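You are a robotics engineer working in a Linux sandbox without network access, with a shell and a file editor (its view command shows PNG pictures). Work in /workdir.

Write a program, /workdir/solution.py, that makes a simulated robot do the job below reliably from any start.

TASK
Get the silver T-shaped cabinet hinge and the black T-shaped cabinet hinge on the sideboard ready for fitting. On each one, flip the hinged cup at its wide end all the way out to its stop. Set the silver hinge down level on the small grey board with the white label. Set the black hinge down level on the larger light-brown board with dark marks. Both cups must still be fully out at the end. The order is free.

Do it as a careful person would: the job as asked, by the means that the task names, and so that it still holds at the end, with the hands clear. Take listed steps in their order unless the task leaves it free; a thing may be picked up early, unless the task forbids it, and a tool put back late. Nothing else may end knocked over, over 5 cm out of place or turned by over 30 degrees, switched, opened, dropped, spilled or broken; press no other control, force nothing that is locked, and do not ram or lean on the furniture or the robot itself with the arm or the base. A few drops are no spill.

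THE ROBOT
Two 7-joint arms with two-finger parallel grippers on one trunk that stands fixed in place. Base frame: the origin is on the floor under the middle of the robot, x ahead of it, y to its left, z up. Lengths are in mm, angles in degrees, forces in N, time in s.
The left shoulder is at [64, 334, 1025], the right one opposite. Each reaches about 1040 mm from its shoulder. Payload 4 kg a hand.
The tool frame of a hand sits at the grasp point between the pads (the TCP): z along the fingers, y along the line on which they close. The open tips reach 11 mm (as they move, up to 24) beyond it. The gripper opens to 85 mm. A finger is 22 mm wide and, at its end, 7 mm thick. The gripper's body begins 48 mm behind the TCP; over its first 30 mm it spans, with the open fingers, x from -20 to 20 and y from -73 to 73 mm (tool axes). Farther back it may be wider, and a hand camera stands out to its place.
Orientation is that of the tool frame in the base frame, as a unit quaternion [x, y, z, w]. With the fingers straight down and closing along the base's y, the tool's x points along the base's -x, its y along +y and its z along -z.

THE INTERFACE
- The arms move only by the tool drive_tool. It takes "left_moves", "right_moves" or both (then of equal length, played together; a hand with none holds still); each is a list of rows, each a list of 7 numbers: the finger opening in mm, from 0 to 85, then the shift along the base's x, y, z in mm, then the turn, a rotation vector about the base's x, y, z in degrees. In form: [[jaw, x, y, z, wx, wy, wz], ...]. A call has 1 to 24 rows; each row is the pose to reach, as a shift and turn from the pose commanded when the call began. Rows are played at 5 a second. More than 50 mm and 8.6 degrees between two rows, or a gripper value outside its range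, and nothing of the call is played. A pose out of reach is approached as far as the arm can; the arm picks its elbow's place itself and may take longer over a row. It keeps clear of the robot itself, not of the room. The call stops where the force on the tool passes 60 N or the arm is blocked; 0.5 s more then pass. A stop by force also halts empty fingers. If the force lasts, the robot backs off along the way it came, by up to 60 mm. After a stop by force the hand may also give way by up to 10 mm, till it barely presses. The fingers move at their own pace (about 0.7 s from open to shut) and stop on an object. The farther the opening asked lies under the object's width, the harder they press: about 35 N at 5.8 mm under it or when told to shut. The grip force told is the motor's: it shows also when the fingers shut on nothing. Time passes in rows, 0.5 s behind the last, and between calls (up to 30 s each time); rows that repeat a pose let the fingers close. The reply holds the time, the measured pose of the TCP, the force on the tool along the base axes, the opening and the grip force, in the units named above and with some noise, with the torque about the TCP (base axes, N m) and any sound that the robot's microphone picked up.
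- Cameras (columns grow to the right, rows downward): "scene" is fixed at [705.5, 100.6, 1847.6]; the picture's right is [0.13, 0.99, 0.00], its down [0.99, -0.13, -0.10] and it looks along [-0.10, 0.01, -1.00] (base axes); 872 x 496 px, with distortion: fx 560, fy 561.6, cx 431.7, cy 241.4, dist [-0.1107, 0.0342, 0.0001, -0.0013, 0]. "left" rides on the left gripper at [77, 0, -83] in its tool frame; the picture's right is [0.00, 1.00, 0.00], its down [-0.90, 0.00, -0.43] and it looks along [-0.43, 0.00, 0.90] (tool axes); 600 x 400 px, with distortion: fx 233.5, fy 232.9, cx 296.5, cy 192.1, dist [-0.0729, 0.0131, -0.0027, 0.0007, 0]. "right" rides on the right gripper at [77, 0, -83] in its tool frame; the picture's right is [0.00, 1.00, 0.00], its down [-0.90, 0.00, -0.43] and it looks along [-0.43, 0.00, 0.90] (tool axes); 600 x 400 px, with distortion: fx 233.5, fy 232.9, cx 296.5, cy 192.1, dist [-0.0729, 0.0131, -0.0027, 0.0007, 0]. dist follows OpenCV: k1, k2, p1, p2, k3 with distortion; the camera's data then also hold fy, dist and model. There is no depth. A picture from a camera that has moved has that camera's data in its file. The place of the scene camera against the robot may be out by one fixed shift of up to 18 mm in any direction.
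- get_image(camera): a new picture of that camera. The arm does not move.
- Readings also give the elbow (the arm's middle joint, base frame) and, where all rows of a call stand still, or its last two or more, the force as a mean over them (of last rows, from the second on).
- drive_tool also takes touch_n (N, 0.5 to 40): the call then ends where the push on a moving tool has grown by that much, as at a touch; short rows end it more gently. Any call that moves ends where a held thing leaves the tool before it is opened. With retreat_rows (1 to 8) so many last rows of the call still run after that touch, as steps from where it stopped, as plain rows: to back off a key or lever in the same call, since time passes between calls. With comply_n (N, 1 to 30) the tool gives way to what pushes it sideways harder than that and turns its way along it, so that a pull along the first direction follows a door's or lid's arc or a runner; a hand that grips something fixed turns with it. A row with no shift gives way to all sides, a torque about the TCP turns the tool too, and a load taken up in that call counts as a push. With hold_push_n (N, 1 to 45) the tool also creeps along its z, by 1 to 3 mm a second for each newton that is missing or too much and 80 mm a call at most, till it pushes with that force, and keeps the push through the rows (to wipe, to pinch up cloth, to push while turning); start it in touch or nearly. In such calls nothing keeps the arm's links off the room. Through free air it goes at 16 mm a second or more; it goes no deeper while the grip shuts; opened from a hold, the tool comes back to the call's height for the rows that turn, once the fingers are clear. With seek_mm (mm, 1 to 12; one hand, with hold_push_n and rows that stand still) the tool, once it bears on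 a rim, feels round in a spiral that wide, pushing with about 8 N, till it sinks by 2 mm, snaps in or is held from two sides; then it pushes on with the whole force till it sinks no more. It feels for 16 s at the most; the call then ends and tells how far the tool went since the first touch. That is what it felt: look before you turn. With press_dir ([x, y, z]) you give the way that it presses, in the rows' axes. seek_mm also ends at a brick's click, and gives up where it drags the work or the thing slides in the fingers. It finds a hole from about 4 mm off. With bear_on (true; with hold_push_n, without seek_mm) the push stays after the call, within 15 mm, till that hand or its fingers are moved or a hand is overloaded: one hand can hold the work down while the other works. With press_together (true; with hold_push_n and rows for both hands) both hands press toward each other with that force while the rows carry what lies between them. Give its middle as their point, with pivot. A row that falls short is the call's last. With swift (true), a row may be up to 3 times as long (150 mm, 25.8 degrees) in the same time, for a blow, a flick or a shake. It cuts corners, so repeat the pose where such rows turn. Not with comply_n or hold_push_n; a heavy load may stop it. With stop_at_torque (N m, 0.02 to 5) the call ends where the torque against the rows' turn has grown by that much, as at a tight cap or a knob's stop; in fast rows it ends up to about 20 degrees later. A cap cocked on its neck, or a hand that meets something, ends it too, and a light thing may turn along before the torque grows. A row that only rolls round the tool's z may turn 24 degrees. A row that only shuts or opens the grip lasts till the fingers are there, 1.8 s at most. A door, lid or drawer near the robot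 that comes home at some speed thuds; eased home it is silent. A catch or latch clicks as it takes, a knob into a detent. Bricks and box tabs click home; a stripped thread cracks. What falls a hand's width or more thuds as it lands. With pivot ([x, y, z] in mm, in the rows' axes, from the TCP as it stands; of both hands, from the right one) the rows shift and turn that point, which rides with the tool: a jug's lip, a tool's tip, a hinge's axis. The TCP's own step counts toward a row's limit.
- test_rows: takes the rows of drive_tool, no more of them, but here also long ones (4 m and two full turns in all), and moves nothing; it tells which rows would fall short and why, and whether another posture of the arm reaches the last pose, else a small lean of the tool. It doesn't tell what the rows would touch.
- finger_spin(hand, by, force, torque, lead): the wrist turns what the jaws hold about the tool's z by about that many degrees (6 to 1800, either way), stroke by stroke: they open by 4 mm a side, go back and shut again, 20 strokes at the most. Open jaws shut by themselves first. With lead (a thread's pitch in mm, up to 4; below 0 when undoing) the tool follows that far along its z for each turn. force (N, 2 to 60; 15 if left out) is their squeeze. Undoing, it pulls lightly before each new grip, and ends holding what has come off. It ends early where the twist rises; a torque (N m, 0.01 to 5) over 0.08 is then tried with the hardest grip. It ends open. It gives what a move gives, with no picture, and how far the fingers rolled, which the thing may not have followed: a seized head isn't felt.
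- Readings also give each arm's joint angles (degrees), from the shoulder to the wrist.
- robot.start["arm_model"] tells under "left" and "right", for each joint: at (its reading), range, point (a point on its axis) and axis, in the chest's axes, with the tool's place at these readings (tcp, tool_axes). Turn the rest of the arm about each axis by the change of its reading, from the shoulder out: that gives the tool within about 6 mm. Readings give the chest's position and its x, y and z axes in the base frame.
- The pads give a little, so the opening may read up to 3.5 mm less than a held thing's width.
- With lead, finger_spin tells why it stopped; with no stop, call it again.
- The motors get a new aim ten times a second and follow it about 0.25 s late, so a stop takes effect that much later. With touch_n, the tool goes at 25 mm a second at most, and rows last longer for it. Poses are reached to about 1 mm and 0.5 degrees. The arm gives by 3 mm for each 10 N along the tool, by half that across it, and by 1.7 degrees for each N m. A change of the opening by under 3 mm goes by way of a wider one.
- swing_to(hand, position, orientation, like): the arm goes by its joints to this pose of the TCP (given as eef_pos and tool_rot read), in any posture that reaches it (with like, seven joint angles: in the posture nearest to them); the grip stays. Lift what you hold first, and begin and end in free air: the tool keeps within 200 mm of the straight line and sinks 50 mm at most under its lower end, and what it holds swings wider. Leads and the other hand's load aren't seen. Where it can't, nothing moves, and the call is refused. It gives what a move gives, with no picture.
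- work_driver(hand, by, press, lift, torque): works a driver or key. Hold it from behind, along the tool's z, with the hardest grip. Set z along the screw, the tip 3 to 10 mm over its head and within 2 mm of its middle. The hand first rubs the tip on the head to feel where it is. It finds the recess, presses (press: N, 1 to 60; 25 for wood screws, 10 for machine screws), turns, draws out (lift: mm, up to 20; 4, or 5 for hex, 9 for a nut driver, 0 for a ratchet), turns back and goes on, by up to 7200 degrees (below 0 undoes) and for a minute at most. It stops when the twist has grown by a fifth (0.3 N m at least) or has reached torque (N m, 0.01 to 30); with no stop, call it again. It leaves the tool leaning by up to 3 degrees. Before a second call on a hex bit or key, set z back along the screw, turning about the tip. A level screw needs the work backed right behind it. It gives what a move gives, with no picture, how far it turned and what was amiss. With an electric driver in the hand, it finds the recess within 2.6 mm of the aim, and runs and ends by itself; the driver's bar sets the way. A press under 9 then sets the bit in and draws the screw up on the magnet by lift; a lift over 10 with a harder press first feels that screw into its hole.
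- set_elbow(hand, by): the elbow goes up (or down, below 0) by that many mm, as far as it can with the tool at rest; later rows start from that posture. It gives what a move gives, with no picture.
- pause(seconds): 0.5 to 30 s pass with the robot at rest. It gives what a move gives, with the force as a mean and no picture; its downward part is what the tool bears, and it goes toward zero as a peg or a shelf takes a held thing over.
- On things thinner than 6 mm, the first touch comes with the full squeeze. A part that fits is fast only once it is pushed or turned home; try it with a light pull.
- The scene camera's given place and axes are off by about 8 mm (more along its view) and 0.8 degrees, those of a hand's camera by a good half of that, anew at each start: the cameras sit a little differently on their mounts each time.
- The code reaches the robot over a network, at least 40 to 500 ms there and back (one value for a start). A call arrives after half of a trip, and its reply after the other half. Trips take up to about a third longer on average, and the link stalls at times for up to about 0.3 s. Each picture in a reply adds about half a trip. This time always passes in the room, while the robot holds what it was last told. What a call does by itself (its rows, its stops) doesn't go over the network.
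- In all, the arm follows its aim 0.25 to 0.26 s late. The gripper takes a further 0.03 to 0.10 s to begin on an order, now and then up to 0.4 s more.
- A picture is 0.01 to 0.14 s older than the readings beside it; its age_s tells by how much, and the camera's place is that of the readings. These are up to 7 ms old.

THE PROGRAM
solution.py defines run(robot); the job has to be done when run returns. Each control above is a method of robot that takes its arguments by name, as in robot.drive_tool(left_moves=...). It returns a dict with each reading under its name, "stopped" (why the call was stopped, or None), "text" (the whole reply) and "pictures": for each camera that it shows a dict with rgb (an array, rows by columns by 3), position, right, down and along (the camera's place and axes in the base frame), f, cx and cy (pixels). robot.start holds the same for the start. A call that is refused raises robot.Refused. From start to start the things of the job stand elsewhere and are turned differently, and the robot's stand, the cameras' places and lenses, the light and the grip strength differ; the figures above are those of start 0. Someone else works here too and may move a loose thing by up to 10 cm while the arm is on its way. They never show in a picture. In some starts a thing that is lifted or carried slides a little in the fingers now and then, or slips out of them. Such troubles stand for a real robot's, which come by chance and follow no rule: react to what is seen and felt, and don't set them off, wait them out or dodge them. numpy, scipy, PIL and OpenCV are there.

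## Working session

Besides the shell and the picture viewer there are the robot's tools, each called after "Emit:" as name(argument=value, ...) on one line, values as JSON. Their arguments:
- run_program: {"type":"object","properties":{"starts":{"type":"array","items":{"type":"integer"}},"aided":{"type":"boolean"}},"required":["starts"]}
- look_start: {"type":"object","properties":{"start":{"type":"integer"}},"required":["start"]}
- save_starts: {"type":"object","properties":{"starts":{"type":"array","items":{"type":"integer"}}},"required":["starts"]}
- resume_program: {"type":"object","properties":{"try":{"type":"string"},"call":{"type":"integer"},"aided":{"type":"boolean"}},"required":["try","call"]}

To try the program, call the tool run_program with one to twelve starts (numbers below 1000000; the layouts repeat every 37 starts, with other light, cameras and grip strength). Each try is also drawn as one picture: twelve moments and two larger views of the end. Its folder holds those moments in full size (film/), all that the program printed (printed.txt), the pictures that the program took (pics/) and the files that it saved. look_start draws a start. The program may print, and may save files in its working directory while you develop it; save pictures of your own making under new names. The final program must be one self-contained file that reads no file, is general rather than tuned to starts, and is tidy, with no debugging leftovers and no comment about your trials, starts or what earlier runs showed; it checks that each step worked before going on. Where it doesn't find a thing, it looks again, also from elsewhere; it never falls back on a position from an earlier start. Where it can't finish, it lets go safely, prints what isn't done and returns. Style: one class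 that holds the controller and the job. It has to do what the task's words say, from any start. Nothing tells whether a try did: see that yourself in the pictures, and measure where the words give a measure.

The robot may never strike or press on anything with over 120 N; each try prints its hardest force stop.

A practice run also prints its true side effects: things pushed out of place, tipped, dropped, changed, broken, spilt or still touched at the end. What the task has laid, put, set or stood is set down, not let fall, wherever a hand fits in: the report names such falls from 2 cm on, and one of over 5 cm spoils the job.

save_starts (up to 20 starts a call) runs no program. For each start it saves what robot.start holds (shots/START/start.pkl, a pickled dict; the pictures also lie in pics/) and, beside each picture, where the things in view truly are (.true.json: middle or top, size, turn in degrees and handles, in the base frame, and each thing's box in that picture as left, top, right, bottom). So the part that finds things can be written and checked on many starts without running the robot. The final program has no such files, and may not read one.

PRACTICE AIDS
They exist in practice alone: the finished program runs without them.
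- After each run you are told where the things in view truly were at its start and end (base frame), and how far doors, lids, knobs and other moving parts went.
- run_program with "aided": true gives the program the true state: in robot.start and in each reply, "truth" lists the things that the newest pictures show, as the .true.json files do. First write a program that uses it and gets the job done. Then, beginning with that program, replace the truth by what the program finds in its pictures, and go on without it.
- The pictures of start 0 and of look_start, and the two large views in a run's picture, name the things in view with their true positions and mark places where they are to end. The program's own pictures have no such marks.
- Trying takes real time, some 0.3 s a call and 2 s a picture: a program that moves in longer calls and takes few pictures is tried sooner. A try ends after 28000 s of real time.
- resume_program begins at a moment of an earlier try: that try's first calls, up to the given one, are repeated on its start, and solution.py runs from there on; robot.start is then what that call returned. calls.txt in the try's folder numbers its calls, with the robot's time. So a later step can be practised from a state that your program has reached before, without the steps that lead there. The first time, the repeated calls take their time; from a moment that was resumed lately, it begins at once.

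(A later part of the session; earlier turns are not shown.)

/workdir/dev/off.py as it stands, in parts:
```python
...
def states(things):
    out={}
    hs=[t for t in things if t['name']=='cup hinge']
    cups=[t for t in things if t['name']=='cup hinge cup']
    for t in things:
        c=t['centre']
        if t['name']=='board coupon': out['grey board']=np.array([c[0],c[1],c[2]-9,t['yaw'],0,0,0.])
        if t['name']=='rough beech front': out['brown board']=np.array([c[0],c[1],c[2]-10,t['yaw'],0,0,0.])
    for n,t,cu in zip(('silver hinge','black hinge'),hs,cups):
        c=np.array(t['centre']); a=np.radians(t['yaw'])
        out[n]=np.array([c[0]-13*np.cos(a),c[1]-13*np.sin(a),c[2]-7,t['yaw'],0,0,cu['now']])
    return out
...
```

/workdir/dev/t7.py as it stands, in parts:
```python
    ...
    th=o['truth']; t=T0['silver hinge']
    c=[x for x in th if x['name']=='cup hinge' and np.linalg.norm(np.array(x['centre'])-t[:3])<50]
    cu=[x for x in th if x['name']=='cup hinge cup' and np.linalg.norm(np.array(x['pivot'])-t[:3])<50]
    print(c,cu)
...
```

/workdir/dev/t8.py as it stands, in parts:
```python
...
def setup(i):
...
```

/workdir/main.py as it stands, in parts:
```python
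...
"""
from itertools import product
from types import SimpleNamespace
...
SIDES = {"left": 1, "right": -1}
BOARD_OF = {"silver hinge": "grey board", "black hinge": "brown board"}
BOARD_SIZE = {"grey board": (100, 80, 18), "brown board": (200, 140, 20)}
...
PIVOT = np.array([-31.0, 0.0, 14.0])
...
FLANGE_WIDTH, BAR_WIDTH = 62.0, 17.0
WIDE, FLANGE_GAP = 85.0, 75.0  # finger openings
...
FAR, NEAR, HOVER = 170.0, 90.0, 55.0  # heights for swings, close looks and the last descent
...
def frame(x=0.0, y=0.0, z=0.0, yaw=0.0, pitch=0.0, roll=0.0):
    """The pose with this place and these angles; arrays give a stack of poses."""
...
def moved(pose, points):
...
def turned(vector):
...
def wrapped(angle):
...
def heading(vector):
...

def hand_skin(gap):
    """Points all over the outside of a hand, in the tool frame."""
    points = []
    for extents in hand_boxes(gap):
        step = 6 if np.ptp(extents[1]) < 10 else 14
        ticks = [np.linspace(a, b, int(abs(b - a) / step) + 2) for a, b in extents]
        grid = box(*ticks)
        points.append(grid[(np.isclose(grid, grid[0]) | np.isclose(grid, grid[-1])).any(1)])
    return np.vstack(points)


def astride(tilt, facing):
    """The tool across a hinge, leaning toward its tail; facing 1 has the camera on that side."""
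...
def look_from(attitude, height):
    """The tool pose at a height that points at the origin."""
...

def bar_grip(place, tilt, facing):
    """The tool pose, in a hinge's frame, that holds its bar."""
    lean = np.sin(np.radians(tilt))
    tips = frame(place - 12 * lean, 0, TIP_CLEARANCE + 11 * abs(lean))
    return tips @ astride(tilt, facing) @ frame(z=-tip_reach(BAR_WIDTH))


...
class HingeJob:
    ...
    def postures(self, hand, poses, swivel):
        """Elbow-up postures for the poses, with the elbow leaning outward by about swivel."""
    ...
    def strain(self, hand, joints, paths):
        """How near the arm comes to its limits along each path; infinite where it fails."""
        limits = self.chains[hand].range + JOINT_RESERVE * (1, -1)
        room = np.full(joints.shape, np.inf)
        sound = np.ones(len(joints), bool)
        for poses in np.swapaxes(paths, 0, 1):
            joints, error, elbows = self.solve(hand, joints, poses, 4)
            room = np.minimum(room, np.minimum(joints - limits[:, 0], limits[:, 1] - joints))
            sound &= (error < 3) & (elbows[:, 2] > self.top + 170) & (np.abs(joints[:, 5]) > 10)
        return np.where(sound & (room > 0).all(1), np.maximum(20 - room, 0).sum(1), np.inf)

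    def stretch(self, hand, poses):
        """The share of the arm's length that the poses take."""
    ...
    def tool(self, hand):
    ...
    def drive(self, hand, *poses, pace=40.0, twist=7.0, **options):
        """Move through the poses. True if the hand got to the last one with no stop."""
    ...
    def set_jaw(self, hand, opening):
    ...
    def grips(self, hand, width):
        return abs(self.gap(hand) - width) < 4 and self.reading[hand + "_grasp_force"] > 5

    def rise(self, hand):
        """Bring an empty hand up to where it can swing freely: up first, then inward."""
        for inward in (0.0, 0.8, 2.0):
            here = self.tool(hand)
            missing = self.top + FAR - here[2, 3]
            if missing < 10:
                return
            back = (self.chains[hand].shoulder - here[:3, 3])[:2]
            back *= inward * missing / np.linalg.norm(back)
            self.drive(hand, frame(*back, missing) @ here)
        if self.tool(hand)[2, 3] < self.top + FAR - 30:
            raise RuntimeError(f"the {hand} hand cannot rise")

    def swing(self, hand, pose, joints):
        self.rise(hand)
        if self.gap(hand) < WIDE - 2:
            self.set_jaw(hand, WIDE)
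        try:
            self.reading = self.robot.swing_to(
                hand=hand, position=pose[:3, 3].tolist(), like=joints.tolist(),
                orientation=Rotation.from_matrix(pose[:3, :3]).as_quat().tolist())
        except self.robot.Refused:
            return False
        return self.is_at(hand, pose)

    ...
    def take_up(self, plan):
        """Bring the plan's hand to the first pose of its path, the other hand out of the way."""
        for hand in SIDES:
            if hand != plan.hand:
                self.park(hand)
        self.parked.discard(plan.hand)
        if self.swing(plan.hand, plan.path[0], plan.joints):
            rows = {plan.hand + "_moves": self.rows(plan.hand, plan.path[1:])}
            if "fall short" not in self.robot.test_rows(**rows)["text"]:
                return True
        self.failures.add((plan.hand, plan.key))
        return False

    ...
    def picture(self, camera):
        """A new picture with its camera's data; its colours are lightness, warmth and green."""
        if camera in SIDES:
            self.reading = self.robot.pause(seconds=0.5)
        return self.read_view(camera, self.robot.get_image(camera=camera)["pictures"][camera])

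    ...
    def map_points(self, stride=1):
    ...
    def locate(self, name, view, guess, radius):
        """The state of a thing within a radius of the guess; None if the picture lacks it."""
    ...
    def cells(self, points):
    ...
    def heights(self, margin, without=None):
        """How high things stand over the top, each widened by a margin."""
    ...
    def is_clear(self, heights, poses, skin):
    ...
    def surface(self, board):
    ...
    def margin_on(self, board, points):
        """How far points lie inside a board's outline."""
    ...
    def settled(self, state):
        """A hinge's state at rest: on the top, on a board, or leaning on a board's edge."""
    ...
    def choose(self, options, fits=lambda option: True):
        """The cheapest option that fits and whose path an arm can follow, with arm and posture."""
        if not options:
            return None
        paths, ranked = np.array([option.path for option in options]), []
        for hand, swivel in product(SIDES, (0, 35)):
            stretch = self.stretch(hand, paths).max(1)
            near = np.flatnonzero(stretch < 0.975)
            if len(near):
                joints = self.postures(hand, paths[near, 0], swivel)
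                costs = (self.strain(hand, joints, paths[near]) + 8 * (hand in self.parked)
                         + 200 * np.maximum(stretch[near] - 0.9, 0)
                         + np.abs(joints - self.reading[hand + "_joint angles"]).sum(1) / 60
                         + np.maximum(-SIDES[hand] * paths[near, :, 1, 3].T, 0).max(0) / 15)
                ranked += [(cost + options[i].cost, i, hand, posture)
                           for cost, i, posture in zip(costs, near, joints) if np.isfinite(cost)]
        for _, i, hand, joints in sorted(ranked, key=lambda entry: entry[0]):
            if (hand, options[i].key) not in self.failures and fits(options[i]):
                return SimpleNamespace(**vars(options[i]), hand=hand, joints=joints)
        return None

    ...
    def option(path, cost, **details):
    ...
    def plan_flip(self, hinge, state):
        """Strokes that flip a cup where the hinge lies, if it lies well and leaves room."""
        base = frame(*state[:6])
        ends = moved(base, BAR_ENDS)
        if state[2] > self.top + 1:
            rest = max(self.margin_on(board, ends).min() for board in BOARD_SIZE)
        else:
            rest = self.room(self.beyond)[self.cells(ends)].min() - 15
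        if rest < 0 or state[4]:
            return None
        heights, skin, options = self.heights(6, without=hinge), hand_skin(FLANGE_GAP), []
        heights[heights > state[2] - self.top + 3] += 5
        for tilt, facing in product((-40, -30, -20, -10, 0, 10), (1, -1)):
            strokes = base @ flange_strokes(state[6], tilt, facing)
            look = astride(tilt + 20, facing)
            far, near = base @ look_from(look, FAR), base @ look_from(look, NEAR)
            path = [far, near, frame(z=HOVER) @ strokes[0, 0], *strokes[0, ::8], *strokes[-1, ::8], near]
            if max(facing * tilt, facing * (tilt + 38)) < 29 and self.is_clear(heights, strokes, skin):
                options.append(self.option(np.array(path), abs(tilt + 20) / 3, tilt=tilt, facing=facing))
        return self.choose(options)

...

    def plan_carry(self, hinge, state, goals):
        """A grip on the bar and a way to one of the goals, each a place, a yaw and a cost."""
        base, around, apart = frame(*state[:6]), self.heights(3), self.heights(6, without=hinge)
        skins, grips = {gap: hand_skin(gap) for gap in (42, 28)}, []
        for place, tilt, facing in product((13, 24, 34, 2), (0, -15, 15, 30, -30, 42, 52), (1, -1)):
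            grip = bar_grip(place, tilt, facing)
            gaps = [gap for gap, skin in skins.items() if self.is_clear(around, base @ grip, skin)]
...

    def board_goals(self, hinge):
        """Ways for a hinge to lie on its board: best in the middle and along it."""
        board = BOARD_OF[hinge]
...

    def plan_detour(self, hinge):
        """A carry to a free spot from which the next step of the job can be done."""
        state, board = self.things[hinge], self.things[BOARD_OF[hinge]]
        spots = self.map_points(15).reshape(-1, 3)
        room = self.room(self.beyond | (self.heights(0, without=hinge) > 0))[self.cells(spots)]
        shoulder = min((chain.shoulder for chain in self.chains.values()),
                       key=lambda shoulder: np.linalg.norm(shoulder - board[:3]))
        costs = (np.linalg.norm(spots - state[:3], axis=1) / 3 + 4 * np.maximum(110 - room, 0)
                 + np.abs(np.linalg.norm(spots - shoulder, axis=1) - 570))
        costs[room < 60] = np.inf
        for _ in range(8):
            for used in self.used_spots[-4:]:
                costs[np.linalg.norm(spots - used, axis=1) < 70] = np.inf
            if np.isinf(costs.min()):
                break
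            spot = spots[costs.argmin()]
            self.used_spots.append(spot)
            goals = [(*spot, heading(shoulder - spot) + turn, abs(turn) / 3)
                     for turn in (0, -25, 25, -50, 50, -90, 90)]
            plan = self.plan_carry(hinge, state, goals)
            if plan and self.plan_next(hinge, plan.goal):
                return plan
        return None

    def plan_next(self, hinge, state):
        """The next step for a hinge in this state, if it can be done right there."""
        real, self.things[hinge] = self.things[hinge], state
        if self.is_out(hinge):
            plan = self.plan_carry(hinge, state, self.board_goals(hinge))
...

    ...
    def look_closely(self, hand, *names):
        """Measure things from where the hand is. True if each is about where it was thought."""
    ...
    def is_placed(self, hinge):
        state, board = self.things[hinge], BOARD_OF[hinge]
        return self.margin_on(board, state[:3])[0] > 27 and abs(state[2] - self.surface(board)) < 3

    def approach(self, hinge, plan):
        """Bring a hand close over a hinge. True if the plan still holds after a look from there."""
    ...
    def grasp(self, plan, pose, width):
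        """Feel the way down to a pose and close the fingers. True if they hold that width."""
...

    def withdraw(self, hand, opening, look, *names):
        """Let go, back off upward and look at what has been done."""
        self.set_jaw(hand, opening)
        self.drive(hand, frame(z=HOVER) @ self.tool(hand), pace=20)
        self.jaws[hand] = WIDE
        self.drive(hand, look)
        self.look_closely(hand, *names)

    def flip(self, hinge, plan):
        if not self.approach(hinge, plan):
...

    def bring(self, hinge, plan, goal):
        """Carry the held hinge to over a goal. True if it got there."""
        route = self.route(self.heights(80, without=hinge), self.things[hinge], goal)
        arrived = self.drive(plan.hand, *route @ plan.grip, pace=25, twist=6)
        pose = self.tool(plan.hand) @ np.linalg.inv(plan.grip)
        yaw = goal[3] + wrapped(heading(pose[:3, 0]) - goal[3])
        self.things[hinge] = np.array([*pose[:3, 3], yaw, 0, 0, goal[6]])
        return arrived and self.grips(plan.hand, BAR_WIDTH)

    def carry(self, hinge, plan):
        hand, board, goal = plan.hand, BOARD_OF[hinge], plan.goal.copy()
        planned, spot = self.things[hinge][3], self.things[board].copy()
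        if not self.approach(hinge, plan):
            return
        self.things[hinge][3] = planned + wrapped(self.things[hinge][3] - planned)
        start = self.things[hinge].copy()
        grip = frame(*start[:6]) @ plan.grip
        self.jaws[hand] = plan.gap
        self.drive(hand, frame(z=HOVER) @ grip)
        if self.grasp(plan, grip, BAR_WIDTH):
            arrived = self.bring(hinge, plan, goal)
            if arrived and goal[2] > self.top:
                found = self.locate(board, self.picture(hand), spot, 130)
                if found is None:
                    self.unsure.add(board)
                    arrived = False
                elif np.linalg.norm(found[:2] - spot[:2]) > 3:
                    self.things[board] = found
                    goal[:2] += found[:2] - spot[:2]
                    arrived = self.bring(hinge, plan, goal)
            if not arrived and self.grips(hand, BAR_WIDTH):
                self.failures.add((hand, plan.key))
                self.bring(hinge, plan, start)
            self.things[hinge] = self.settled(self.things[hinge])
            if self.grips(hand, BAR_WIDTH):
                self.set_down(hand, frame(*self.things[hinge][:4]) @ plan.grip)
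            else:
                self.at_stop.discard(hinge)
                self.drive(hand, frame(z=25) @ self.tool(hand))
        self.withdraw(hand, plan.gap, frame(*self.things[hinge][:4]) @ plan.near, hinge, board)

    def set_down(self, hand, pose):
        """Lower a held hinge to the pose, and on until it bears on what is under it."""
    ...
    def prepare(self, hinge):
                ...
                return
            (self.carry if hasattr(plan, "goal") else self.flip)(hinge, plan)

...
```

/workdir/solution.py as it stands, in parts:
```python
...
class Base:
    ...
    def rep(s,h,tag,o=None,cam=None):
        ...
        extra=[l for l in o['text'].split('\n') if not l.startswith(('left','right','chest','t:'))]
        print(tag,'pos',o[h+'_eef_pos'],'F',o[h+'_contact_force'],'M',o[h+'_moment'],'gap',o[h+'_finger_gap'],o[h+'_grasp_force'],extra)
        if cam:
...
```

```bash
cd /workdir && python3 - <<'EOF'
s=open('main.py').read()
def rep(a,b):
    global s
    assert a in s, a
    s=s.replace(a,b,1)
def cut(a,b,new):
    global s
    i=s.index(a); j=s.index(b,i)
    s=s[:i]+new+s[j:]

rep('''def bar_grip(place''','''def way_in(base, attitude, grip):
    """The poses before a grip on the hinge at base: a swing's end, a close look, a hover."""
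    near = base @ look_from(attitude, NEAR)
    far = near.copy()
    far[:3, 3] = base[:3, 3] + (-60, 0, FAR)
    return [far, near, frame(z=HOVER) @ grip]


def bar_grip(place''')

cut("    def rise(self, hand):","    def swing(",'''    def rise(self, hand):
        """Bring an empty hand up and inward, to where it can swing freely."""
        for inward in (0.8, 2.0, 0.0):
            here = self.tool(hand)
            missing = self.top + FAR - here[2, 3]
            if missing < 10:
                return
            back = (self.chains[hand].shoulder - here[:3, 3])[:2]
            self.drive(hand, frame(*back * inward * missing / np.linalg.norm(back), missing) @ here)
        if self.tool(hand)[2, 3] < self.top + FAR - 30:
            raise RuntimeError(f"the {hand} hand cannot rise")

''')

rep('''            look = astride(tilt + 20, facing)
            far, near = base @ look_from(look, FAR), base @ look_from(look, NEAR)
            path = [far, near, frame(z=HOVER) @ strokes[0, 0], *strokes[0, ::8], *strokes[-1, ::8], near]
''','''            path = way_in(base, astride(tilt + 20, facing), strokes[0, 0])
            path += [*strokes[0, ::8], *strokes[-1, ::8], frame(z=HOVER - 20) @ strokes[-1, -1], path[1]]
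''')

cut("    def plan_carry(self","    def board_goals(",'''    def bar_grips(self, hinge, state, skew):
        """The grips on a bar that an arm can reach and that leave the neighbours alone.

        Fingers that close at a skew turn the hinge into line with them.
        """
        base, around, grips = frame(*state[:6]), self.heights(3), []
        skins = {gap: hand_skin(gap) for gap in (42 + 0.4 * abs(skew), 28 + 0.4 * abs(skew))}
        for tilt, facing in product((0, 15, -15, 30, -30, 42, -42, 52, -52), (1, -1)):
            for gap, place in product(skins, (13, 24, 34, 2)) if facing * tilt < 20 else ():
                grip = bar_grip(place, tilt, facing)
                swivel = frame(place, yaw=skew) @ frame(-place)
                pose = base @ swivel @ grip
                if (min(self.stretch(hand, pose) for hand in SIDES) < 1
                        and self.is_clear(around, pose, skins[gap])):
                    cost = abs(tilt) / 4 + abs(place - 13) / 3 - gap + max(facing * tilt, 0) / 3
                    grips.append(SimpleNamespace(grip=grip, swivel=swivel, gap=gap, cost=cost,
                                                 attitude=astride(tilt, facing)))
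                    break
        return grips

    def plan_carry(self, hinge, state, goals):
        """A grip on the bar and a way to one of the goals, each a place, a yaw and a cost."""
        base, apart, below = frame(*state[:6]), self.heights(6, hinge), self.heights(80, hinge)
        for skew in (0, 15, -15, 30, -30):
            grips, options = self.bar_grips(hinge, state, skew), []
            for *place, yaw, goal_cost in goals if grips else ():
                short = wrapped(yaw - state[3] - skew)
                for turn in [short] + [short - 360 * np.sign(short)] * int(abs(short) > 120):
                    start = state + (0, 0, 0, skew, 0, 0, 0)
                    goal = np.array([*place, start[3] + turn, 0, 0, state[6]])
                    route, end = self.route(below, start, goal), frame(*goal[:4])
                    for way in grips:
                        pose = base @ way.swivel @ way.grip
                        path = [*way_in(base, way.attitude, pose), pose, *route @ way.grip,
                                end @ way.grip, *way_in(end, way.attitude, end @ way.grip)[:0:-1]]
                        options.append(self.option(np.array(path), way.cost + goal_cost + abs(turn) / 30,
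                                                   way=way, goal=goal, turn=turn))
            plan = self.choose(options, lambda option: self.is_clear(
                apart, option.path[4:], hand_skin(option.way.gap)))
            if plan:
                return plan
        return None

''')

cut("    def plan_detour(self","    def plan_next(",'''    def plan_detour(self, hinge):
        """A carry to a free spot from which the next step of the job can be done."""
        state, board = self.things[hinge], self.things[BOARD_OF[hinge]]
        spots = self.map_points(10).reshape(-1, 3)
        room = self.room(self.beyond | (self.heights(0, hinge) > 0))[self.cells(spots)]
        shoulders = np.array([chain.shoulder for chain in self.chains.values()])
        spans = np.linalg.norm(spots[:, None] - shoulders, axis=2)
        taker, giver = (np.linalg.norm(shoulders - thing[:3], axis=1).argmin() for thing in (board, state))
        costs = (np.linalg.norm(spots - state[:3], axis=1) / 4 + 4 * np.maximum(110 - room, 0)
                 + np.abs(spans.min(1) - 530) + np.maximum(spans[:, [taker, giver]] - 620, 0).sum(1))
        costs[room < 60] = np.inf
        tried = self.used_spots[-3:]
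        for _ in range(8):
            for spot in tried:
                costs[np.linalg.norm(spots - spot, axis=1) < 70] = np.inf
            if np.isinf(costs.min()):
                break
            spot = spots[costs.argmin()]
            tried.append(spot)
            goals = [(*spot, heading(shoulders[taker] - spot) + turn, abs(turn) / 3)
                     for turn in range(-180, 180, 30)]
            plan = self.plan_carry(hinge, state, goals)
            if plan and self.plan_next(hinge, plan.goal):
                self.used_spots.append(spot)
                return plan
        return None

''')

cut("    def withdraw(self","    def flip(",'''    def withdraw(self, hand, opening, look, *names):
        """Let go, back off upward and look at what has been done."""
        self.set_jaw(hand, opening)
        self.drive(hand, frame(z=HOVER - 15) @ self.tool(hand), pace=20)
        self.jaws[hand] = WIDE
        self.drive(hand, look)
        self.look_closely(hand, *names)

''')

cut("    def bring(self","    def set_down(",'''    def bring(self, hinge, plan, goal):
        """Carry the held hinge to over a goal. True if it got there."""
        start = self.things[hinge]
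        route = self.route(self.heights(80, hinge), start, goal)
        arrived = self.drive(plan.hand, *route @ plan.way.grip, pace=25, twist=6)
        pose = self.tool(plan.hand) @ np.linalg.inv(plan.way.grip)
        midway = (start[3] + goal[3]) / 2
        yaw = midway + wrapped(heading(pose[:3, 0]) - midway)
        self.things[hinge] = np.array([*pose[:3, 3], yaw, 0, 0, start[6]])
        return arrived and self.grips(plan.hand, BAR_WIDTH)

    def carry(self, hinge, plan):
        hand, way, board, goal = plan.hand, plan.way, BOARD_OF[hinge], plan.goal.copy()
        spot = self.things[board]
        if not self.approach(hinge, plan):
            return
        base = frame(*self.things[hinge][:6]) @ way.swivel
        self.jaws[hand] = way.gap
        self.drive(hand, frame(z=HOVER) @ base @ way.grip)
        if self.grasp(plan, base @ way.grip, BAR_WIDTH):
            yaw = goal[3] - plan.turn
            start = np.array([*base[:3, 3], yaw + wrapped(heading(base[:3, 0]) - yaw), 0, 0,
                              self.things[hinge][6]])
            self.things[hinge] = start
            arrived = self.bring(hinge, plan, goal)
            if arrived and goal[2] > self.top:
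                found = self.locate(board, self.picture(hand), spot, 130)
                if found is None:
                    self.unsure.add(board)
                    arrived = False
                elif np.linalg.norm(found[:2] - spot[:2]) > 3:
                    self.things[board] = found
                    goal[:2] += found[:2] - spot[:2]
                    arrived = self.bring(hinge, plan, goal)
            if not arrived and self.grips(hand, BAR_WIDTH):
                self.failures.add((hand, plan.key))
                self.bring(hinge, plan, start)
            self.things[hinge] = self.settled(self.things[hinge])
            if self.grips(hand, BAR_WIDTH):
                self.set_down(hand, frame(*self.things[hinge][:4]) @ way.grip)
            else:
                self.at_stop.discard(hinge)
                self.drive(hand, frame(z=25) @ self.tool(hand))
        look = frame(*self.things[hinge][:4]) @ look_from(way.attitude, NEAR)
        self.withdraw(hand, way.gap, look, hinge, *[board] * self.is_placed(hinge))

''')
rep("self.heights(6, without=hinge), hand_skin(FLANGE_GAP)","self.heights(6, hinge), hand_skin(FLANGE_GAP)")
rep("(self.carry if hasattr(plan, \"goal\")","(self.carry if hasattr(plan, \"goal\")")
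rep("        return self.margin_on(board, state[:3])[0] > 27 and abs(state[2] - self.surface(board)) < 3","        return bool(self.margin_on(board, state[:3]) > 27 and abs(state[2] - self.surface(board)) < 3)")
rep("from itertools import product","from functools import cache\nfrom itertools import product")
rep("def hand_skin(gap):","@cache\ndef hand_skin(gap):")
open('main.py','w').write(s)
s=open('dev/t8.py').read()
s=s.replace("p.grip","p.way.grip").replace("p.gap","p.way.gap,'skew %.0f'%heading(p.way.swivel[:3,0])")
open('dev/t8.py','w').write(s)
EOF
python3 -m dev.t8 | cut -c1-200
```

```text
start 0
   silver hinge next flip left [545.71 197.23 -19.  ] -20 1 [17. 18. -0. 76.  0. 86.  2.] 0.3s
   silver hinge next carry left [545.71 197.23 -19.  ] -> [663.  57. 938. -49.] gap 42.0 skew 0 tilt -15 fac 1 cost -37 [37.  7. 23. 93. -5. 66.  6.] 1.2s
   black hinge detour carry right [673.54 -85.35 -55.  ] -> [520.24 -69.47 920.   108.54] gap 42.0 skew 0 tilt -30 fac 1 cost -19 [ 42.  42.   9.  45.  24.  94. -88.] 1.5s
   black hinge next flip right [520.24 -69.47 108.54] -20 1 [33. 23.  0. 69. -0. 88. 76.] 0.3s
   black hinge next carry left [520.24 -69.47 108.54] -> [785. 295. 940. 143.] gap 42.0 skew 0 tilt 30 fac -1 cost -33 [ 52.  18.  23.  86. -31.  57.  52.] 1.2s
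start 1
   silver hinge next flip left [ 460.03  120.35 -134.  ] -20 1 [ 31.  12.  -0.  85.   0.  83. 102.] 0.3s
   silver hinge next carry right [ 460.03  120.35 -134.  ] -> [ 601. -165.  938. -185.] gap 42.0 skew 0 tilt 15 fac -1 cost -37 [ 34.  28. -35.  69.  21.  74. -21.] 1.3s
   black hinge next flip right [ 462.52 -146.24  -79.  ] -20 -1 [ -5.  15. -43.  86.  10.  84.  63.] 0.3s
   black hinge next carry right [ 462.52 -146.24  -79.  ] -> [ 847. -190.  940. -152.] gap 42.0 skew 0 tilt 42 fac -1 cost -29 [-14.  13. -13.  99. -39.  81. 112.] 1.1s
start 2
   silver hinge next flip left [621.74 320.5  -30.  ] -20 1 [ 19.  28.  32.  65. -14.  91.  40.] 0.2s
   silver hinge next carry left [621.74 320.5  -30.  ] -> [ 580.  -54.  938. -100.] gap 42.0 skew 0 tilt -30 fac 1 cost -27 [-17.  10.  -8.  95. -22.  53.  50.] 0.9s
   black hinge detour carry left [ 636.26   54.5  -150.  ] -> [ 512.72   92.26  920.   -207.73] gap 42.0 skew 0 tilt 15 fac -1 cost -36 [ 37.  34.   4.  54.  11.  86. -64.] 1.6s
   black hinge next flip right [ 512.72   92.26 -207.73] 10 -1 [ 67.  35.   9.  57.  25.  87. -88.] 0.3s
   black hinge next carry left [ 512.72   92.26 -207.73] -> [ 710.  192.  940. -203.] gap 42.0 skew 0 tilt 15 fac -1 cost -38 [32.  9. -0. 90.  1. 66. -4.] 1.5s
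start 3
   silver hinge detour carry left [812.   232.24 -52.  ] -> [ 544.86  -68.42  920.   -121.21] gap 42.0 skew 0 tilt -42 fac 1 cost -19 [-13.  38. -13.  59. -30.  61.  66.] 1.2s
   silver hinge next flip left [ 544.86  -68.42 -121.21] -40 1 [ 31.  38.  -5.  48. -17.  93.  86.] 0.3s
   silver hinge next carry right [ 544.86  -68.42 -121.21] -> [ 678. -210.  938. -115.] gap 42.0 skew 0 tilt 15 fac -1 cost -29 [ -2.  21. -42.  80.   9.  70.  20.] 1.2s
   black hinge next flip left [639.09  38.97 -86.  ] -40 1 [ 17.  33.  -5.  56. -16.  82.  66.] 0.2s
   black hinge next carry right [639.09  38.97 -86.  ] -> [ 912. -155.  940. -162.] gap 42.0 skew 0 tilt 52 fac -1 cost -26 [-12.  46. -54.  68. -14.  59.  75.] 1.0s
start 4
   silver hinge detour carry left [480.76 481.   -38.  ] -> [ 567.89   31.34  920.   -210.85] gap 42.0 skew 0 tilt -0 fac -1 cost -36 [ -23.   11.   -0.   86.    0.   83. -119.] 2.4s
   silver hinge next flip right [ 567.89   31.34 -210.85] 10 -1 [ 59.  33.   9.  61.  25.  83. -85.] 0.3s
   silver hinge next carry left [ 567.89   31.34 -210.85] -> [ 517.  372.  938. -165.] gap 42.0 skew 0 tilt -0 fac -1 cost -40 [34. 32.  1. 54. -0. 93. -3.] 1.1s
   black hinge next flip left [ 495.36  159.56 -105.  ] -20 -1 [ 24.  14.  -0.  83.   0.  84. -99.] 0.3s
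   black hinge next carry left [ 495.36  159.56 -105.  ] -> [ 750.  228.  940. -179.] gap 42.0 skew 0 tilt 15 fac -1 cost -36 [  38.   17.    4.   81.   13.   88. -110.] 1.2s
start 5
   silver hinge detour carry left [ 492.1   121.48 -118.  ] -> [ 561.43  -45.92  920.   -217.28] gap 42.0 skew 0 tilt 15 fac -1 cost -35 [  43.   17.    5.   80.   13.   86. -102.] 2.9s
   silver hinge next flip right [ 561.43  -45.92 -217.28] 0 -1 [ 27.  29. -30.  67.  34.  88. -93.] 0.3s
   silver hinge next carry left [ 561.43  -45.92 -217.28] -> [ 601.  103.  938. -156.] gap 42.0 skew 0 tilt 15 fac -1 cost -36 [41. 26.  1. 66.  1. 73. -3.] 1.3s
   black hinge next flip right [ 486.11 -165.98  -58.  ] -20 -1 [ -7.  17. -42.  83.  11.  84.  87.] 0.3s
   black hinge next carry right [ 486.11 -165.98  -58.  ] -> [ 928. -223.  940. -180.] gap 42.0 skew 0 tilt 42 fac -1 cost -27 [-32.  33. -52.  81. -15.  89. 106.] 1.0s
start 6
   silver hinge detour carry right [ 623.68  -82.3  -154.  ] -> [ 541.65  -98.47  920.   -154.25] gap 42.0 skew 0 tilt 15 fac -1 cost -38 [26. 23.  0. 71. -0. 71. -0.] 1.6s
   silver hinge next flip left [ 541.65  -98.47 -154.25] 10 -1 [ 76.  40.  38.  54.   6.  84. -73.] 0.2s
   silver hinge next carry right [ 541.65  -98.47 -154.25] -> [ 558. -263.  938. -187.] gap 42.0 skew 0 tilt -0 fac -1 cost -41 [29. 23.  0. 69. -0. 88. -3.] 1.3s
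   black hinge detour carry right [ 807.24 -357.   -142.  ] -> [ 581.65  -38.47  920.   -150.7 ] gap 42.0 skew 0 tilt 30 fac -1 cost -34 [-15.  39.  -6.  50. -19.  71.  52.] 1.9s
   black hinge next flip left [ 581.65  -38.47 -150.7 ] 10 -1 [ 58.  34.   9.  59.  25.  83. -82.] 0.3s
   black hinge next carry right [ 581.65  -38.47 -150.7 ] -> [ 836. -123.  940. -162.] gap 42.0 skew 0 tilt 30 fac -1 cost -34 [34. 12.  0. 93.  3. 46. -5.] 1.0s
start 7
   silver hinge detour carry right [ 585.66  218.7  -138.  ] -> [ 562.4  -196.68  920.   -226.35] gap 42.0 skew 0 tilt 30 fac -1 cost -32 [ 53.  37.   2.  54.   4.  60. -10.] 4.8s
   silver hinge next flip right [ 562.4  -196.68 -226.35] -20 1 [ 17.  21.   0.  73.  -0.  87. 117.] 0.2s
   silver hinge next carry right [ 562.4  -196.68 -226.35] -> [487. 186. 938. -85.] gap 42.0 skew 0 tilt 15 fac -1 cost -34 [ 29.  16.   5.  81.  13.  78. -74.] 1.4s
   black hinge detour carry left [782.13 131.51 -47.  ] -> [642.4  123.32 920.   -81.71] gap 42.0 skew 0 tilt -42 fac 1 cost -10 [ -2.  32. -12.  71. -27.  48.  53.] 0.9s
   black hinge next flip left [642.4  123.32 -81.71] -40 1 [  8.  29.  -5.  63. -16.  81.  71.] 0.2s
   black hinge next carry right [642.4  123.32 -81.71] -> [ 789. -118.  940. -124.] gap 42.0 skew 0 tilt 52 fac -1 cost -28 [ 13.  44. -18.  56. -40.  69.  85.] 1.1s
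start 8
   silver hinge detour carry left [589.22 174.49 -25.  ] -> [ 564.06  110.22  920.   -138.56] gap 42.0 skew 0 tilt -0 fac 1 cost -38 [18. 25.  0. 66. -0. 89.  7.] 1.4s
   silver hinge next flip left [ 564.06  110.22 -138.56] -10 1 [ 34.  23.   3.  70.   8.  84. 107.] 0.2s
   silver hinge next carry right [ 564.06  110.22 -138.56] -> [ 794. -147.  938. -195.] gap 42.0 skew 0 tilt 30 fac -1 cost -24 [ 26.  26. -32.  77.  24.  53. -20.] 1.2s
   black hinge detour carry right [ 649.1   -95.52 -118.  ] -> [ 564.06  -49.78  920.   -217.39] gap 42.0 skew 0 tilt 15 fac -1 cost -35 [ -1.  34. -39.  61.  13.  79.  30.] 1.3s
   black hinge next flip right [ 564.06  -49.78 -217.39] 0 -1 [ 27.  29. -30.  67.  34.  88. -93.] 0.2s
   black hinge next carry right [ 564.06  -49.78 -217.39] -> [ 882.   42.  940. -153.] gap 42.0 skew 0 tilt 52 fac -1 cost -27 [  48.   30.  -20.   82.   60.   89. -115.] 0.9s
start 9
   silver hinge next flip left [483.87 213.95 -85.  ] -10 1 [26. 13.  2. 85.  8. 88. 60.] 0.2s
   silver hinge next carry left [483.87 213.95 -85.  ] -> [ 530.  -25.  938. -124.] gap 42.0 skew 0 tilt -0 fac 1 cost -41 [17. 10. -0. 88.  0. 83. 67.] 1.4s
   black hinge detour carry right [629.68  -3.02 -93.  ] -> [ 479.8   103.87  920.   -208.97] gap 42.0 skew 0 tilt 30 fac -1 cost -31 [ 14.  31.  -8.  64. -24.  73.  70.] 4.3s
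   black hinge next flip right [ 479.8   103.87 -208.97] 0 -1 [ 64.  35.   6.  54.  16.  91. -87.] 0.3s
   black hinge next carry left [ 479.8   103.87 -208.97] -> [ 792.  117.  940. -202.] gap 42.0 skew 0 tilt 30 fac -1 cost -34 [ 34.  -4.   0. 110.   3.  44.  -7.] 1.0s
start 10
   silver hinge next flip left [268.22 581.51  25.  ] -10 1 [-54.   4.   1.  95.   5.  90.  29.] 0.2s
   silver hinge next carry left [268.22 581.51  25.  ] -> [372. 524. 938.  83.] gap 42.0 skew 0 tilt -0 fac 1 cost -40 [-40.  -3.  18. 101.   1.  82.  33.] 1.0s
   black hinge detour carry left [580.03 395.92  23.  ] -> [520.11 351.96 920.   182.2 ] gap 42.0 skew 0 tilt -0 fac 1 cost -37 [ 12.  22.  31.  73. -11.  88.  -5.] 7.2s
   black hinge next flip left [520.11 351.96 182.2 ] -10 -1 [-4.  5. -0. 94. -0. 71.  1.] 0.2s
   black hinge next carry left [520.11 351.96 182.2 ] -> [664. 736. 940. 175.] gap 42.0 skew 0 tilt 30 fac -1 cost -34 [ -5.  -8.  -0. 113.  -1.  45.   3.] 1.0s
start 11
   silver hinge detour carry left [473.03 293.84 -99.  ] -> [ 550.25  -37.52  920.   -217.34] gap 42.0 skew 0 tilt 15 fac -1 cost -34 [ 42.   7.  28.  94.  12.  82. -98.] 1.2s
   silver hinge next flip right [ 550.25  -37.52 -217.34] -10 1 [ 42.  27.   3.  64.   8.  87. 104.] 0.3s
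   silver hinge next carry left [ 550.25  -37.52 -217.34] -> [ 753.   27.  938. -239.] gap 42.0 skew 0 tilt 30 fac -1 cost -34 [60. 15. 24. 90. -8. 47.  3.] 0.8s
   black hinge next flip left [527.86 143.61 -76.  ] -20 -1 [  45.   20.   31.   77.  -10.   86. -119.] 0.3s
   black hinge next carry left [527.86 143.61 -76.  ] -> [693. 212. 940. -49.] gap 42.0 skew 0 tilt -15 fac 1 cost -37 [ 35.  13.  25.  87. -20.  76.  69.] 1.3s
start 12
   silver hinge next flip left [558.11  68.02 -58.  ] -20 1 [ 48.  29.  33.  63. -15.  92.  38.] 0.2s
   silver hinge next carry left [558.11  68.02 -58.  ] -> [717. -83. 938. -58.] gap 42.0 skew 0 tilt -42 fac 1 cost -28 [  4.   7. -12. 106. -41.  41.  68.] 0.8s
   black hinge detour carry right [464.82  -6.9  -51.  ] -> [ 547.97  -72.47  920.   -151.7 ] gap 42.0 skew 0 tilt -0 fac -1 cost -39 [ 20.  27. -39.  70.  16.  89.  73.] 4.6s
   black hinge next flip left [ 547.97  -72.47 -151.7 ] 10 -1 [ 63.  35.   9.  57.  25.  85. -85.] 0.3s
   black hinge next carry left [ 547.97  -72.47 -151.7 ] -> [ 888. -112.  940. -212.] gap 42.0 skew 0 tilt 52 fac -1 cost -27 [ 89.  42.  44.  68.  25.  73. -89.] 1.2s
start 13
   silver hinge next flip right [521.76  43.   -38.  ] -20 -1 [43. 34.  1. 51. -0. 95. 99.] 0.2s
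   silver hinge next carry left [521.76  43.   -38.  ] -> [644. 132. 938. -84.] gap 42.0 skew 0 tilt -15 fac 1 cost -32 [35. 14. -0. 84. -1. 67.  3.] 1.2s
   black hinge next flip right [ 682.13 -111.05  -95.  ] 10 -1 [  3.  35.  -8.  58. -25.  81.  78.] 0.2s
   black hinge next carry right [ 682.13 -111.05  -95.  ] -> [ 845.  -73.  940. -145.] gap 42.0 skew 0 tilt 42 fac -1 cost -30 [-22.  42. -50.  65.  -8.  69.  72.] 1.0s
start 14
   silver hinge next flip left [517.12 107.29 -24.  ] -20 1 [29. 20.  0. 74. -0. 86. -5.] 0.3s
   silver hinge next carry left [517.12 107.29 -24.  ] -> [ 528. -110.  938.  -34.] gap 42.0 skew 0 tilt -15 fac 1 cost -38 [30.  9.  0. 90.  2. 66. -7.] 1.3s
   black hinge detour carry right [ 709.38 -206.18 -143.  ] -> [ 549.31   56.77  920.   -209.56] gap 42.0 skew 0 tilt 15 fac -1 cost -36 [ -9.  35. -38.  57.  17.  79.  16.] 1.3s
   black hinge next flip right [ 549.31   56.77 -209.56] 10 -1 [ 46.  36. -25.  58.  44.  92. -96.] 0.3s
   black hinge next carry left [ 549.31   56.77 -209.56] -> [ 793.  145.  940. -214.] gap 42.0 skew 0 tilt 30 fac -1 cost -34 [34.  7.  0. 99.  3. 45. -5.] 1.3s
start 15
   silver hinge detour carry right [ 477.26  167.8  -100.  ] -> [ 638.08 -138.77  920.   -219.45] gap 42.0 skew 0 tilt 15 fac -1 cost -34 [ 34.  37. -37.  54.  17.  80.  16.] 7.9s
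   silver hinge next flip right [ 638.08 -138.77 -219.45] 10 -1 [ 20.  28. -26.  72.  42.  81. -89.] 0.2s
   silver hinge next carry left [ 638.08 -138.77 -219.45] -> [ 588.  218.  938. -223.] gap 42.0 skew 0 tilt 30 fac -1 cost -34 [43. 33.  1. 60.  1. 57. -3.] 1.1s
   black hinge next flip right [ 522.64 -182.98  -18.  ] -20 -1 [ -8.  21. -41.  78.  13.  86. 130.] 0.3s
   black hinge next carry right [ 522.64 -182.98  -18.  ] -> [659.  30. 940.  -6.] gap 42.0 skew 0 tilt -30 fac 1 cost -34 [  1.   5. -39. 102.  32.  61. -70.] 1.5s
start 16
   silver hinge next flip left [ 535.36   -3.98 -162.  ] 10 -1 [ 77.  24.  35.  79.  15.  68. -68.] 0.3s
   silver hinge next carry right [ 535.36   -3.98 -162.  ] -> [ 566. -258.  938. -133.] gap 42.0 skew 0 tilt -0 fac -1 cost -41 [ 38.  31.   0.  57.  -0.  92. -20.] 1.4s
   black hinge detour carry right [ 675.55 -368.01  -88.  ] -> [ 549.24  -85.22  920.   -153.35] gap 42.0 skew 0 tilt 15 fac -1 cost -36 [-13.  38.  -3.  46. -13.  99. 101.] 2.7s
   black hinge next flip left [ 549.24  -85.22 -153.35] 10 -1 [ 75.  39.  37.  55.   6.  83. -73.] 0.3s
   black hinge next carry right [ 549.24  -85.22 -153.35] -> [ 822. -334.  940. -162.] gap 42.0 skew 0 tilt 30 fac -1 cost -34 [ 31.   5.   0. 101.   3.  44.  -6.] 1.1s
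start 17
   silver hinge detour carry left [644.73  78.78 -56.  ] -> [ 558.25   46.44  920.   -112.45] gap 42.0 skew 0 tilt -15 fac 1 cost -26 [20. 28. -2. 63. -8. 77. 35.] 1.1s
   silver hinge next flip left [ 558.25   46.44 -112.45] -20 1 [33. 30.  0. 59. -0. 92. 80.] 0.2s
   silver hinge next carry right [ 558.25   46.44 -112.45] -> [ 607. -186.  938.  -93.] gap 42.0 skew 0 tilt 15 fac -1 cost -38 [35. 27. -2. 64. -7. 75. 32.] 0.9s
   black hinge detour carry right [ 646.48 -298.24 -101.  ] -> [ 538.25 -413.56  920.   -189.51] gap 42.0 skew 0 tilt -0 fac -1 cost -39 [ 4. 30.  0. 57. -0. 92. 76.] 4.0s
   black hinge next flip right [ 538.25 -413.56 -189.51] -20 -1 [-12.  16.  -0.  80.   0.  84.   2.] 0.2s
   black hinge next carry right [ 538.25 -413.56 -189.51] -> [ 779. -107.  940. -178.] gap 42.0 skew 0 tilt 30 fac -1 cost -34 [-14.  -4.  -1. 110.  -2.  44.   4.] 0.9s
start 18
   silver hinge next flip left [554.3  272.68 -64.  ] -20 1 [ 7. 17. -0. 78.  0. 85. 57.] 0.2s
   silver hinge detour carry left [554.3  272.68 -64.  ] -> [ 612.    242.85  920.   -189.24] gap 42.0 skew 0 tilt -0 fac -1 cost -38 [   7.   17.   -0.   78.    0.   85. -123.] 3.5s
   silver hinge next carry right [ 612.    242.85 -189.24] -> [ 905.   93.  938. -161.] gap 42.0 skew 0 tilt 52 fac -1 cost -23 [ 72.  56.  18.  31.  35.  79. -76.] 1.0s
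   black hinge detour carry left [758.13 -53.49 -47.  ] -> [ 612.   -157.15  920.   -102.09] gap 42.0 skew 0 tilt -52 fac 1 cost -7 [ 13.  32. -17.  78. -23.  24.  41.] 1.1s
   black hinge next flip right [ 612.   -157.15 -102.09] 0 -1 [  5.  23.  -6.  73. -17.  77.  71.] 0.2s
   black hinge next carry right [ 612.   -157.15 -102.09] -> [ 940. -118.  940. -156.] gap 42.0 skew 0 tilt 52 fac -1 cost -27 [-22.  24. -19.  92. -49.  67. 104.] 1.1s
start 19
   silver hinge next flip left [543.92 294.97 -67.  ] -20 1 [ 4. 16. -0. 80.  0. 84. 62.] 0.2s
   silver hinge next carry left [543.92 294.97 -67.  ] -> [530. 127. 938. -70.] gap 42.0 skew 0 tilt -0 fac 1 cost -42 [ 4. 16. -0. 80.  0. 84. 62.] 1.3s
   black hinge detour carry right [ 580.14  -86.34 -159.  ] -> [ 559.64  -69.65  920.   -218.73] gap 42.0 skew 0 tilt -0 fac -1 cost -40 [28. 29.  0. 59. -0. 91. -7.] 1.6s
   black hinge next flip right [ 559.64  -69.65 -218.73] -10 1 [ 38.  25.   3.  67.   8.  85. 105.] 0.3s
   black hinge next carry right [ 559.64  -69.65 -218.73] -> [ 837.   74.  940. -170.] gap 42.0 skew 0 tilt 52 fac -1 cost -27 [  46.   29.  -20.   85.   60.   89. -117.] 1.1s
```

```bash
cd /workdir && cat > dev/t9.py <<'EOF'
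from dev.t8 import *
j=setup(6)
st=np.array([541.65,-98.47,920,-154.25,0,0,0]); j.things['silver hinge']=st
def choose(options,fits=None):
    paths=np.array([o.path for o in options])
    for hand,sw in product(SIDES,(0,35)):
        q=j.postures(hand,paths[:,0],sw); s=j.strain(hand,q,paths); r=j.stretch(hand,paths).max(1)
        for o,a,b,c in zip(options,q,s,r): print(hand,sw,o.tilt,o.facing,a.round(),'%.1f %.2f'%(b,c))
j.choose=choose
j.plan_flip('silver hinge',st)
print(j.chains['left'].range,j.chains['right'].range,j.chains['left'].wrist,j.chains['left'].length)
EOF
python3 -m dev.t9
```

```text
left 0 -40 1 [ 36.  60.  -5.   4. -17. 124. 107.] inf 1.09
left 0 -30 1 [ 40.  50.  -1.  22.  -9. 112. 110.] inf 1.07
left 0 -20 1 [ 46.  45.   1.  32.  -1. 104. 109.] inf 1.04
left 0 -20 -1 [ 46.  45.   1.  32.  -1. 104. -71.] inf 1.04
left 0 -10 1 [ 52.  41.   4.  40.   7.  97. 106.] inf 1.01
left 0 -10 -1 [ 52.  41.   4.  40.   7.  97. -74.] inf 1.01
left 0 0 -1 [ 58.  39.   6.  47.  16.  91. -78.] 22.9 0.98
left 0 10 -1 [ 64.  37.   9.  53.  24.  86. -84.] 2.7 0.95
left 35 -40 1 [ 38.  59.  32.   5. -52. 125. 108.] inf 1.09
left 35 -30 1 [ 47.  50.  34.  23. -37. 115. 117.] inf 1.07
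left 35 -20 1 [ 55.  46.  34.  32. -25. 106. 118.] inf 1.04
left 35 -20 -1 [ 54.  46.  34.  32. -24. 106. -62.] inf 1.04
left 35 -10 1 [ 62.  42.  34.  40. -13.  97. 116.] inf 1.01
left 35 -10 -1 [ 62.  42.  35.  40. -14.  97. -64.] inf 1.01
left 35 0 -1 [ 69.  40.  36.  47.  -4.  90. -68.] 23.2 0.98
left 35 10 -1 [ 76.  40.  38.  54.   6.  84. -73.] 2.0 0.95
right 0 -40 1 [ 28.  41.  -0.  43.  -1. 117. 177.] inf 1.10
right 0 -30 1 [ 28.  32.   0.  56.  -0. 102. 177.] inf 1.05
right 0 -20 1 [ 29.  23.   0.  69.  -0.  88. 177.] inf 0.99
right 0 -20 -1 [29. 23.  0. 69. -0. 88. -3.] inf 0.99
right 0 -10 1 [ 29.  16.  -0.  81.   1.  74. 177.] inf 0.93
right 0 -10 -1 [29. 16. -0. 81.  1. 74. -3.] inf 0.93
right 0 0 -1 [29.  9.  0. 92.  1. 59. -4.] inf 0.87
right 0 10 -1 [ 30.   3.   0. 103.   3.  44.  -6.] inf 0.80
right 35 -40 1 [ 16.  45. -38.  42.  21. 119. 164.] inf 1.10
right 35 -30 1 [ 11.  36. -39.  55.  19. 104. 163.] inf 1.05
right 35 -20 1 [  7.  28. -39.  68.  17.  90. 163.] inf 0.99
right 35 -20 -1 [  7.  28. -38.  68.  17.  90. -16.] inf 0.99
right 35 -10 1 [  2.  20. -40.  80.  15.  75. 164.] inf 0.93
right 35 -10 -1 [  2.  20. -39.  80.  15.  75. -16.] inf 0.93
right 35 0 -1 [ -3.  13. -41.  91.  13.  60. -14.] inf 0.87
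right 35 10 -1 [ -9.   6. -43. 102.  11.  45. -12.] inf 0.80
[[-175.  175.]
 [-126.  126.]
 [-175.  175.]
 [   2.  145.]
 [-175.  175.]
 [-117.  117.]
 [-175.  175.]] [[-175.  175.]
 [-126.  126.]
 [-175.  175.]
 [   2.  145.]
 [-175.  175.]
 [-117.  117.]
 [-175.  175.]] 309.50008077543697 735.2786208407315
```

```bash
cd /workdir && python3 - <<'EOF'
s=open('main.py').read()
a='''            sound &= (error < 3) & (elbows[:, 2] > self.top + 170) & (np.abs(joints[:, 5]) > 10)
'''
assert a in s
s=s.replace(a,'''            room[:, 5] = np.minimum(room[:, 5], 8 + np.abs(joints[:, 5]))  # a straight wrist
            sound &= (error < 3) & (elbows[:, 2] > self.top + 170)
''')
open('main.py','w').write(s)
EOF
cat > dev/dbg.py <<'EOF'


# ---- development wrapper ----
import pickle, time, traceback
np.set_printoptions(precision=1, suppress=True, linewidth=200)


def true_states(things, known):
    out = {}
    cups = [t for t in things if t['name'] == 'cup hinge cup']
    for t in things:
        c = np.array(t['centre'], float)
        if t['name'] == 'board coupon': out['grey board'] = np.array([c[0], c[1], c[2] - 9, t['yaw'], 0, 0, 0.])
        if t['name'] == 'rough beech front': out['brown board'] = np.array([c[0], c[1], c[2] - 10, t['yaw'], 0, 0, 0.])
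    hs = [t for t in things if t['name'] == 'cup hinge']
    for k, t in enumerate(hs):
        c = np.array(t['centre'], float); a = np.radians(t['yaw'])
        cu = [u for u in cups if np.linalg.norm(np.array(u['pivot']) - c) < 47]
        st = np.array([c[0] - 13 * np.cos(a), c[1] - 13 * np.sin(a), c[2] - 7, t['yaw'], t['tilt'], 0, cu[0]['now'] if cu else np.nan])
        n = list(BOARD_OF)[k] if len(hs) == 2 else min(BOARD_OF, key=lambda n: np.linalg.norm(known[n][:2] - c[:2]) if n in known else 1e9)
        out[n] = st
    return out


class Spy:
    def __init__(self, robot):
        self._r = robot; self.start = robot.start; self.Refused = robot.Refused; self.last_shot = None; self.n = 0

    def __getattr__(self, name):
        f = getattr(self._r, name)
        def call(**kw):
            self.n += 1
            try:
                o = f(**kw)
            except self._r.Refused as e:
                print(f'   !! #{self.n} {name} refused: {str(e)[:200]}'); raise
            if name == 'get_image': self.last_shot = o
            elif name == 'test_rows':
                if 'fall short' in o['text']: print(f'   !! #{self.n} test_rows:', o['text'][:300].replace('\n', ' '))
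            else:
                extra = [l for l in o['text'].split('\n') if l and not l.startswith(('left_', 'right_', 'chest', 't:'))]
                odd = [l for l in extra if any(w in l for w in ('reach', 'sound', 'thud', 'left the', 'slip', 'blocked'))]
                if (o['stopped'] and 'as much as was asked' not in o['stopped']) or odd:
                    print(f'   !! #{self.n} {name} t={o["t"]}', o['stopped'], odd)
            return o
        return call


class Dev(HingeJob):
    shots = 0
    truth = {}

    def log(self, *a):
        print(f'[{self.reading["t"]:6.1f} #{self.robot.n}]', *a)

    def picture(self, camera):
        view = super().picture(camera)
        o = self.robot.last_shot; shot = dict(o['pictures'][camera])
        self.truth = true_states(o.get('truth') or [], self.things)
        shot['rgb'] = cv2.imencode('.png', shot['rgb'])[1]
        self.shots += 1
        pickle.dump(dict(camera=camera, shot=shot, truth=self.truth, things={k: v.copy() for k, v in self.things.items()}, top=self.top,
                         mounts=dict(self.mounts), shift=self.scene_shift.copy(), call=self.robot.n,
                         reading={k: v for k, v in self.reading.items() if k not in ('pictures', 'truth')}), open(f'shot{self.shots:02d}.pkl', 'wb'))
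        return view

    def search(self, *a):
        r = super().search(*a); self.score = r[0]; return r

    def fit(self, *a):
        r = super().fit(*a); self.quality = r[1:]; return r

    def locate(self, name, view, *a, **k):
        r = super().locate(name, view, *a, **k)
        e = ''
        if name in self.truth:
            t = self.truth[name]
            e = f'true {t}'
            if r is not None:
                d = r - t; d[3] = wrapped(d[3]) if name in BOARD_OF else wrapped(2 * d[3]) / 2
                loc = turned([0, 0, -t[3]]) @ d[:3]
                e += f' err {loc} {d[3]:.1f} cup {d[6]:.0f}' + ('  ????' if np.abs(loc).max() > 5 and view.gripper else '')
        self.log(f'  shot{self.shots} {name}: {r} s={self.score:.2f} e={self.quality[0]:.2f} v={self.quality[1]:.2f}', e)
        return r

    def survey(self):
        super().survey(); self.log('top %.1f' % self.top, 'shift', self.scene_shift, self.mounts)

    def flip(self, hinge, plan):
        self.log('FLIP', hinge, plan.hand, plan.tilt, plan.facing, plan.joints); self.axis = frame(*self.things[hinge][:6])
        self.flipping = True; super().flip(hinge, plan); self.flipping = False

    flipping = False

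    def set_jaw(self, hand, opening):
        if self.flipping and opening and self.jaws[hand] == 0:
            r = self.reading; F = np.array(r[hand + '_contact_force']); M = np.array(r[hand + '_moment'])
            Mp = M + np.cross((self.tool(hand)[:3, 3] - moved(self.axis, PIVOT)[0]) / 1000, F)
            self.log('    stroke end F', F, 'M %.2f Mp %.2f' % (M @ self.axis[:3, 1], Mp @ self.axis[:3, 1]), self.gap(hand), r[hand + '_grasp_force'])
        super().set_jaw(hand, opening)

    def carry(self, hinge, plan):
        w = plan.way
        self.log('CARRY', hinge, plan.hand, 'to', plan.goal[:4], 'tilt %.0f fac %.0f gap %.0f skew %.0f turn %.0f' % (
            np.degrees(np.arcsin(-w.grip[0, 2])), np.sign(w.grip[0, 0]), w.gap, heading(w.swivel[:3, 0]), plan.turn), plan.joints)
        super().carry(hinge, plan)

    def grasp(self, plan, pose, width):
        r = super().grasp(plan, pose, width)
        if not r or width < 30: self.log('    grasp', r, self.gap(plan.hand), self.reading[plan.hand + '_grasp_force'], 'off', (self.tool(plan.hand) - pose)[:3, 3], self.reading['stopped'])
        return r

    def set_down(self, hand, pose):
        r = super().set_down(hand, pose)
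        self.log('    set down: off', (self.tool(hand) - pose)[:3, 3], self.reading[hand + '_contact_force'], self.gap(hand), self.reading['stopped'])
        return r

    def swing(self, hand, pose, joints):
        t = self.reading['t']; r = super().swing(hand, pose, joints)
        d = np.abs(np.array(self.reading[hand + '_joint angles']) - joints).max()
        if not r or d > 25: self.log('    swing', hand, r, pose[:3, 3], 'joints off %.0f' % d, '%.1fs' % (self.reading['t'] - t))
        return r


def run(robot):
    t0 = time.time(); job = Dev(Spy(robot))
    try:
        job.run()
    except Exception:
        print(traceback.format_exc())
    job.log('END real %.0f cpu %.0f' % (time.time() - t0, time.process_time()), job.things)
EOF
cat > dev/mk.sh <<'EOF'
#!/bin/sh
cat /workdir/main.py /workdir/dev/dbg.py > /workdir/solution.py
EOF
chmod +x dev/mk.sh; dev/mk.sh; python3 -c "import solution"
```

```text
(no output)
```

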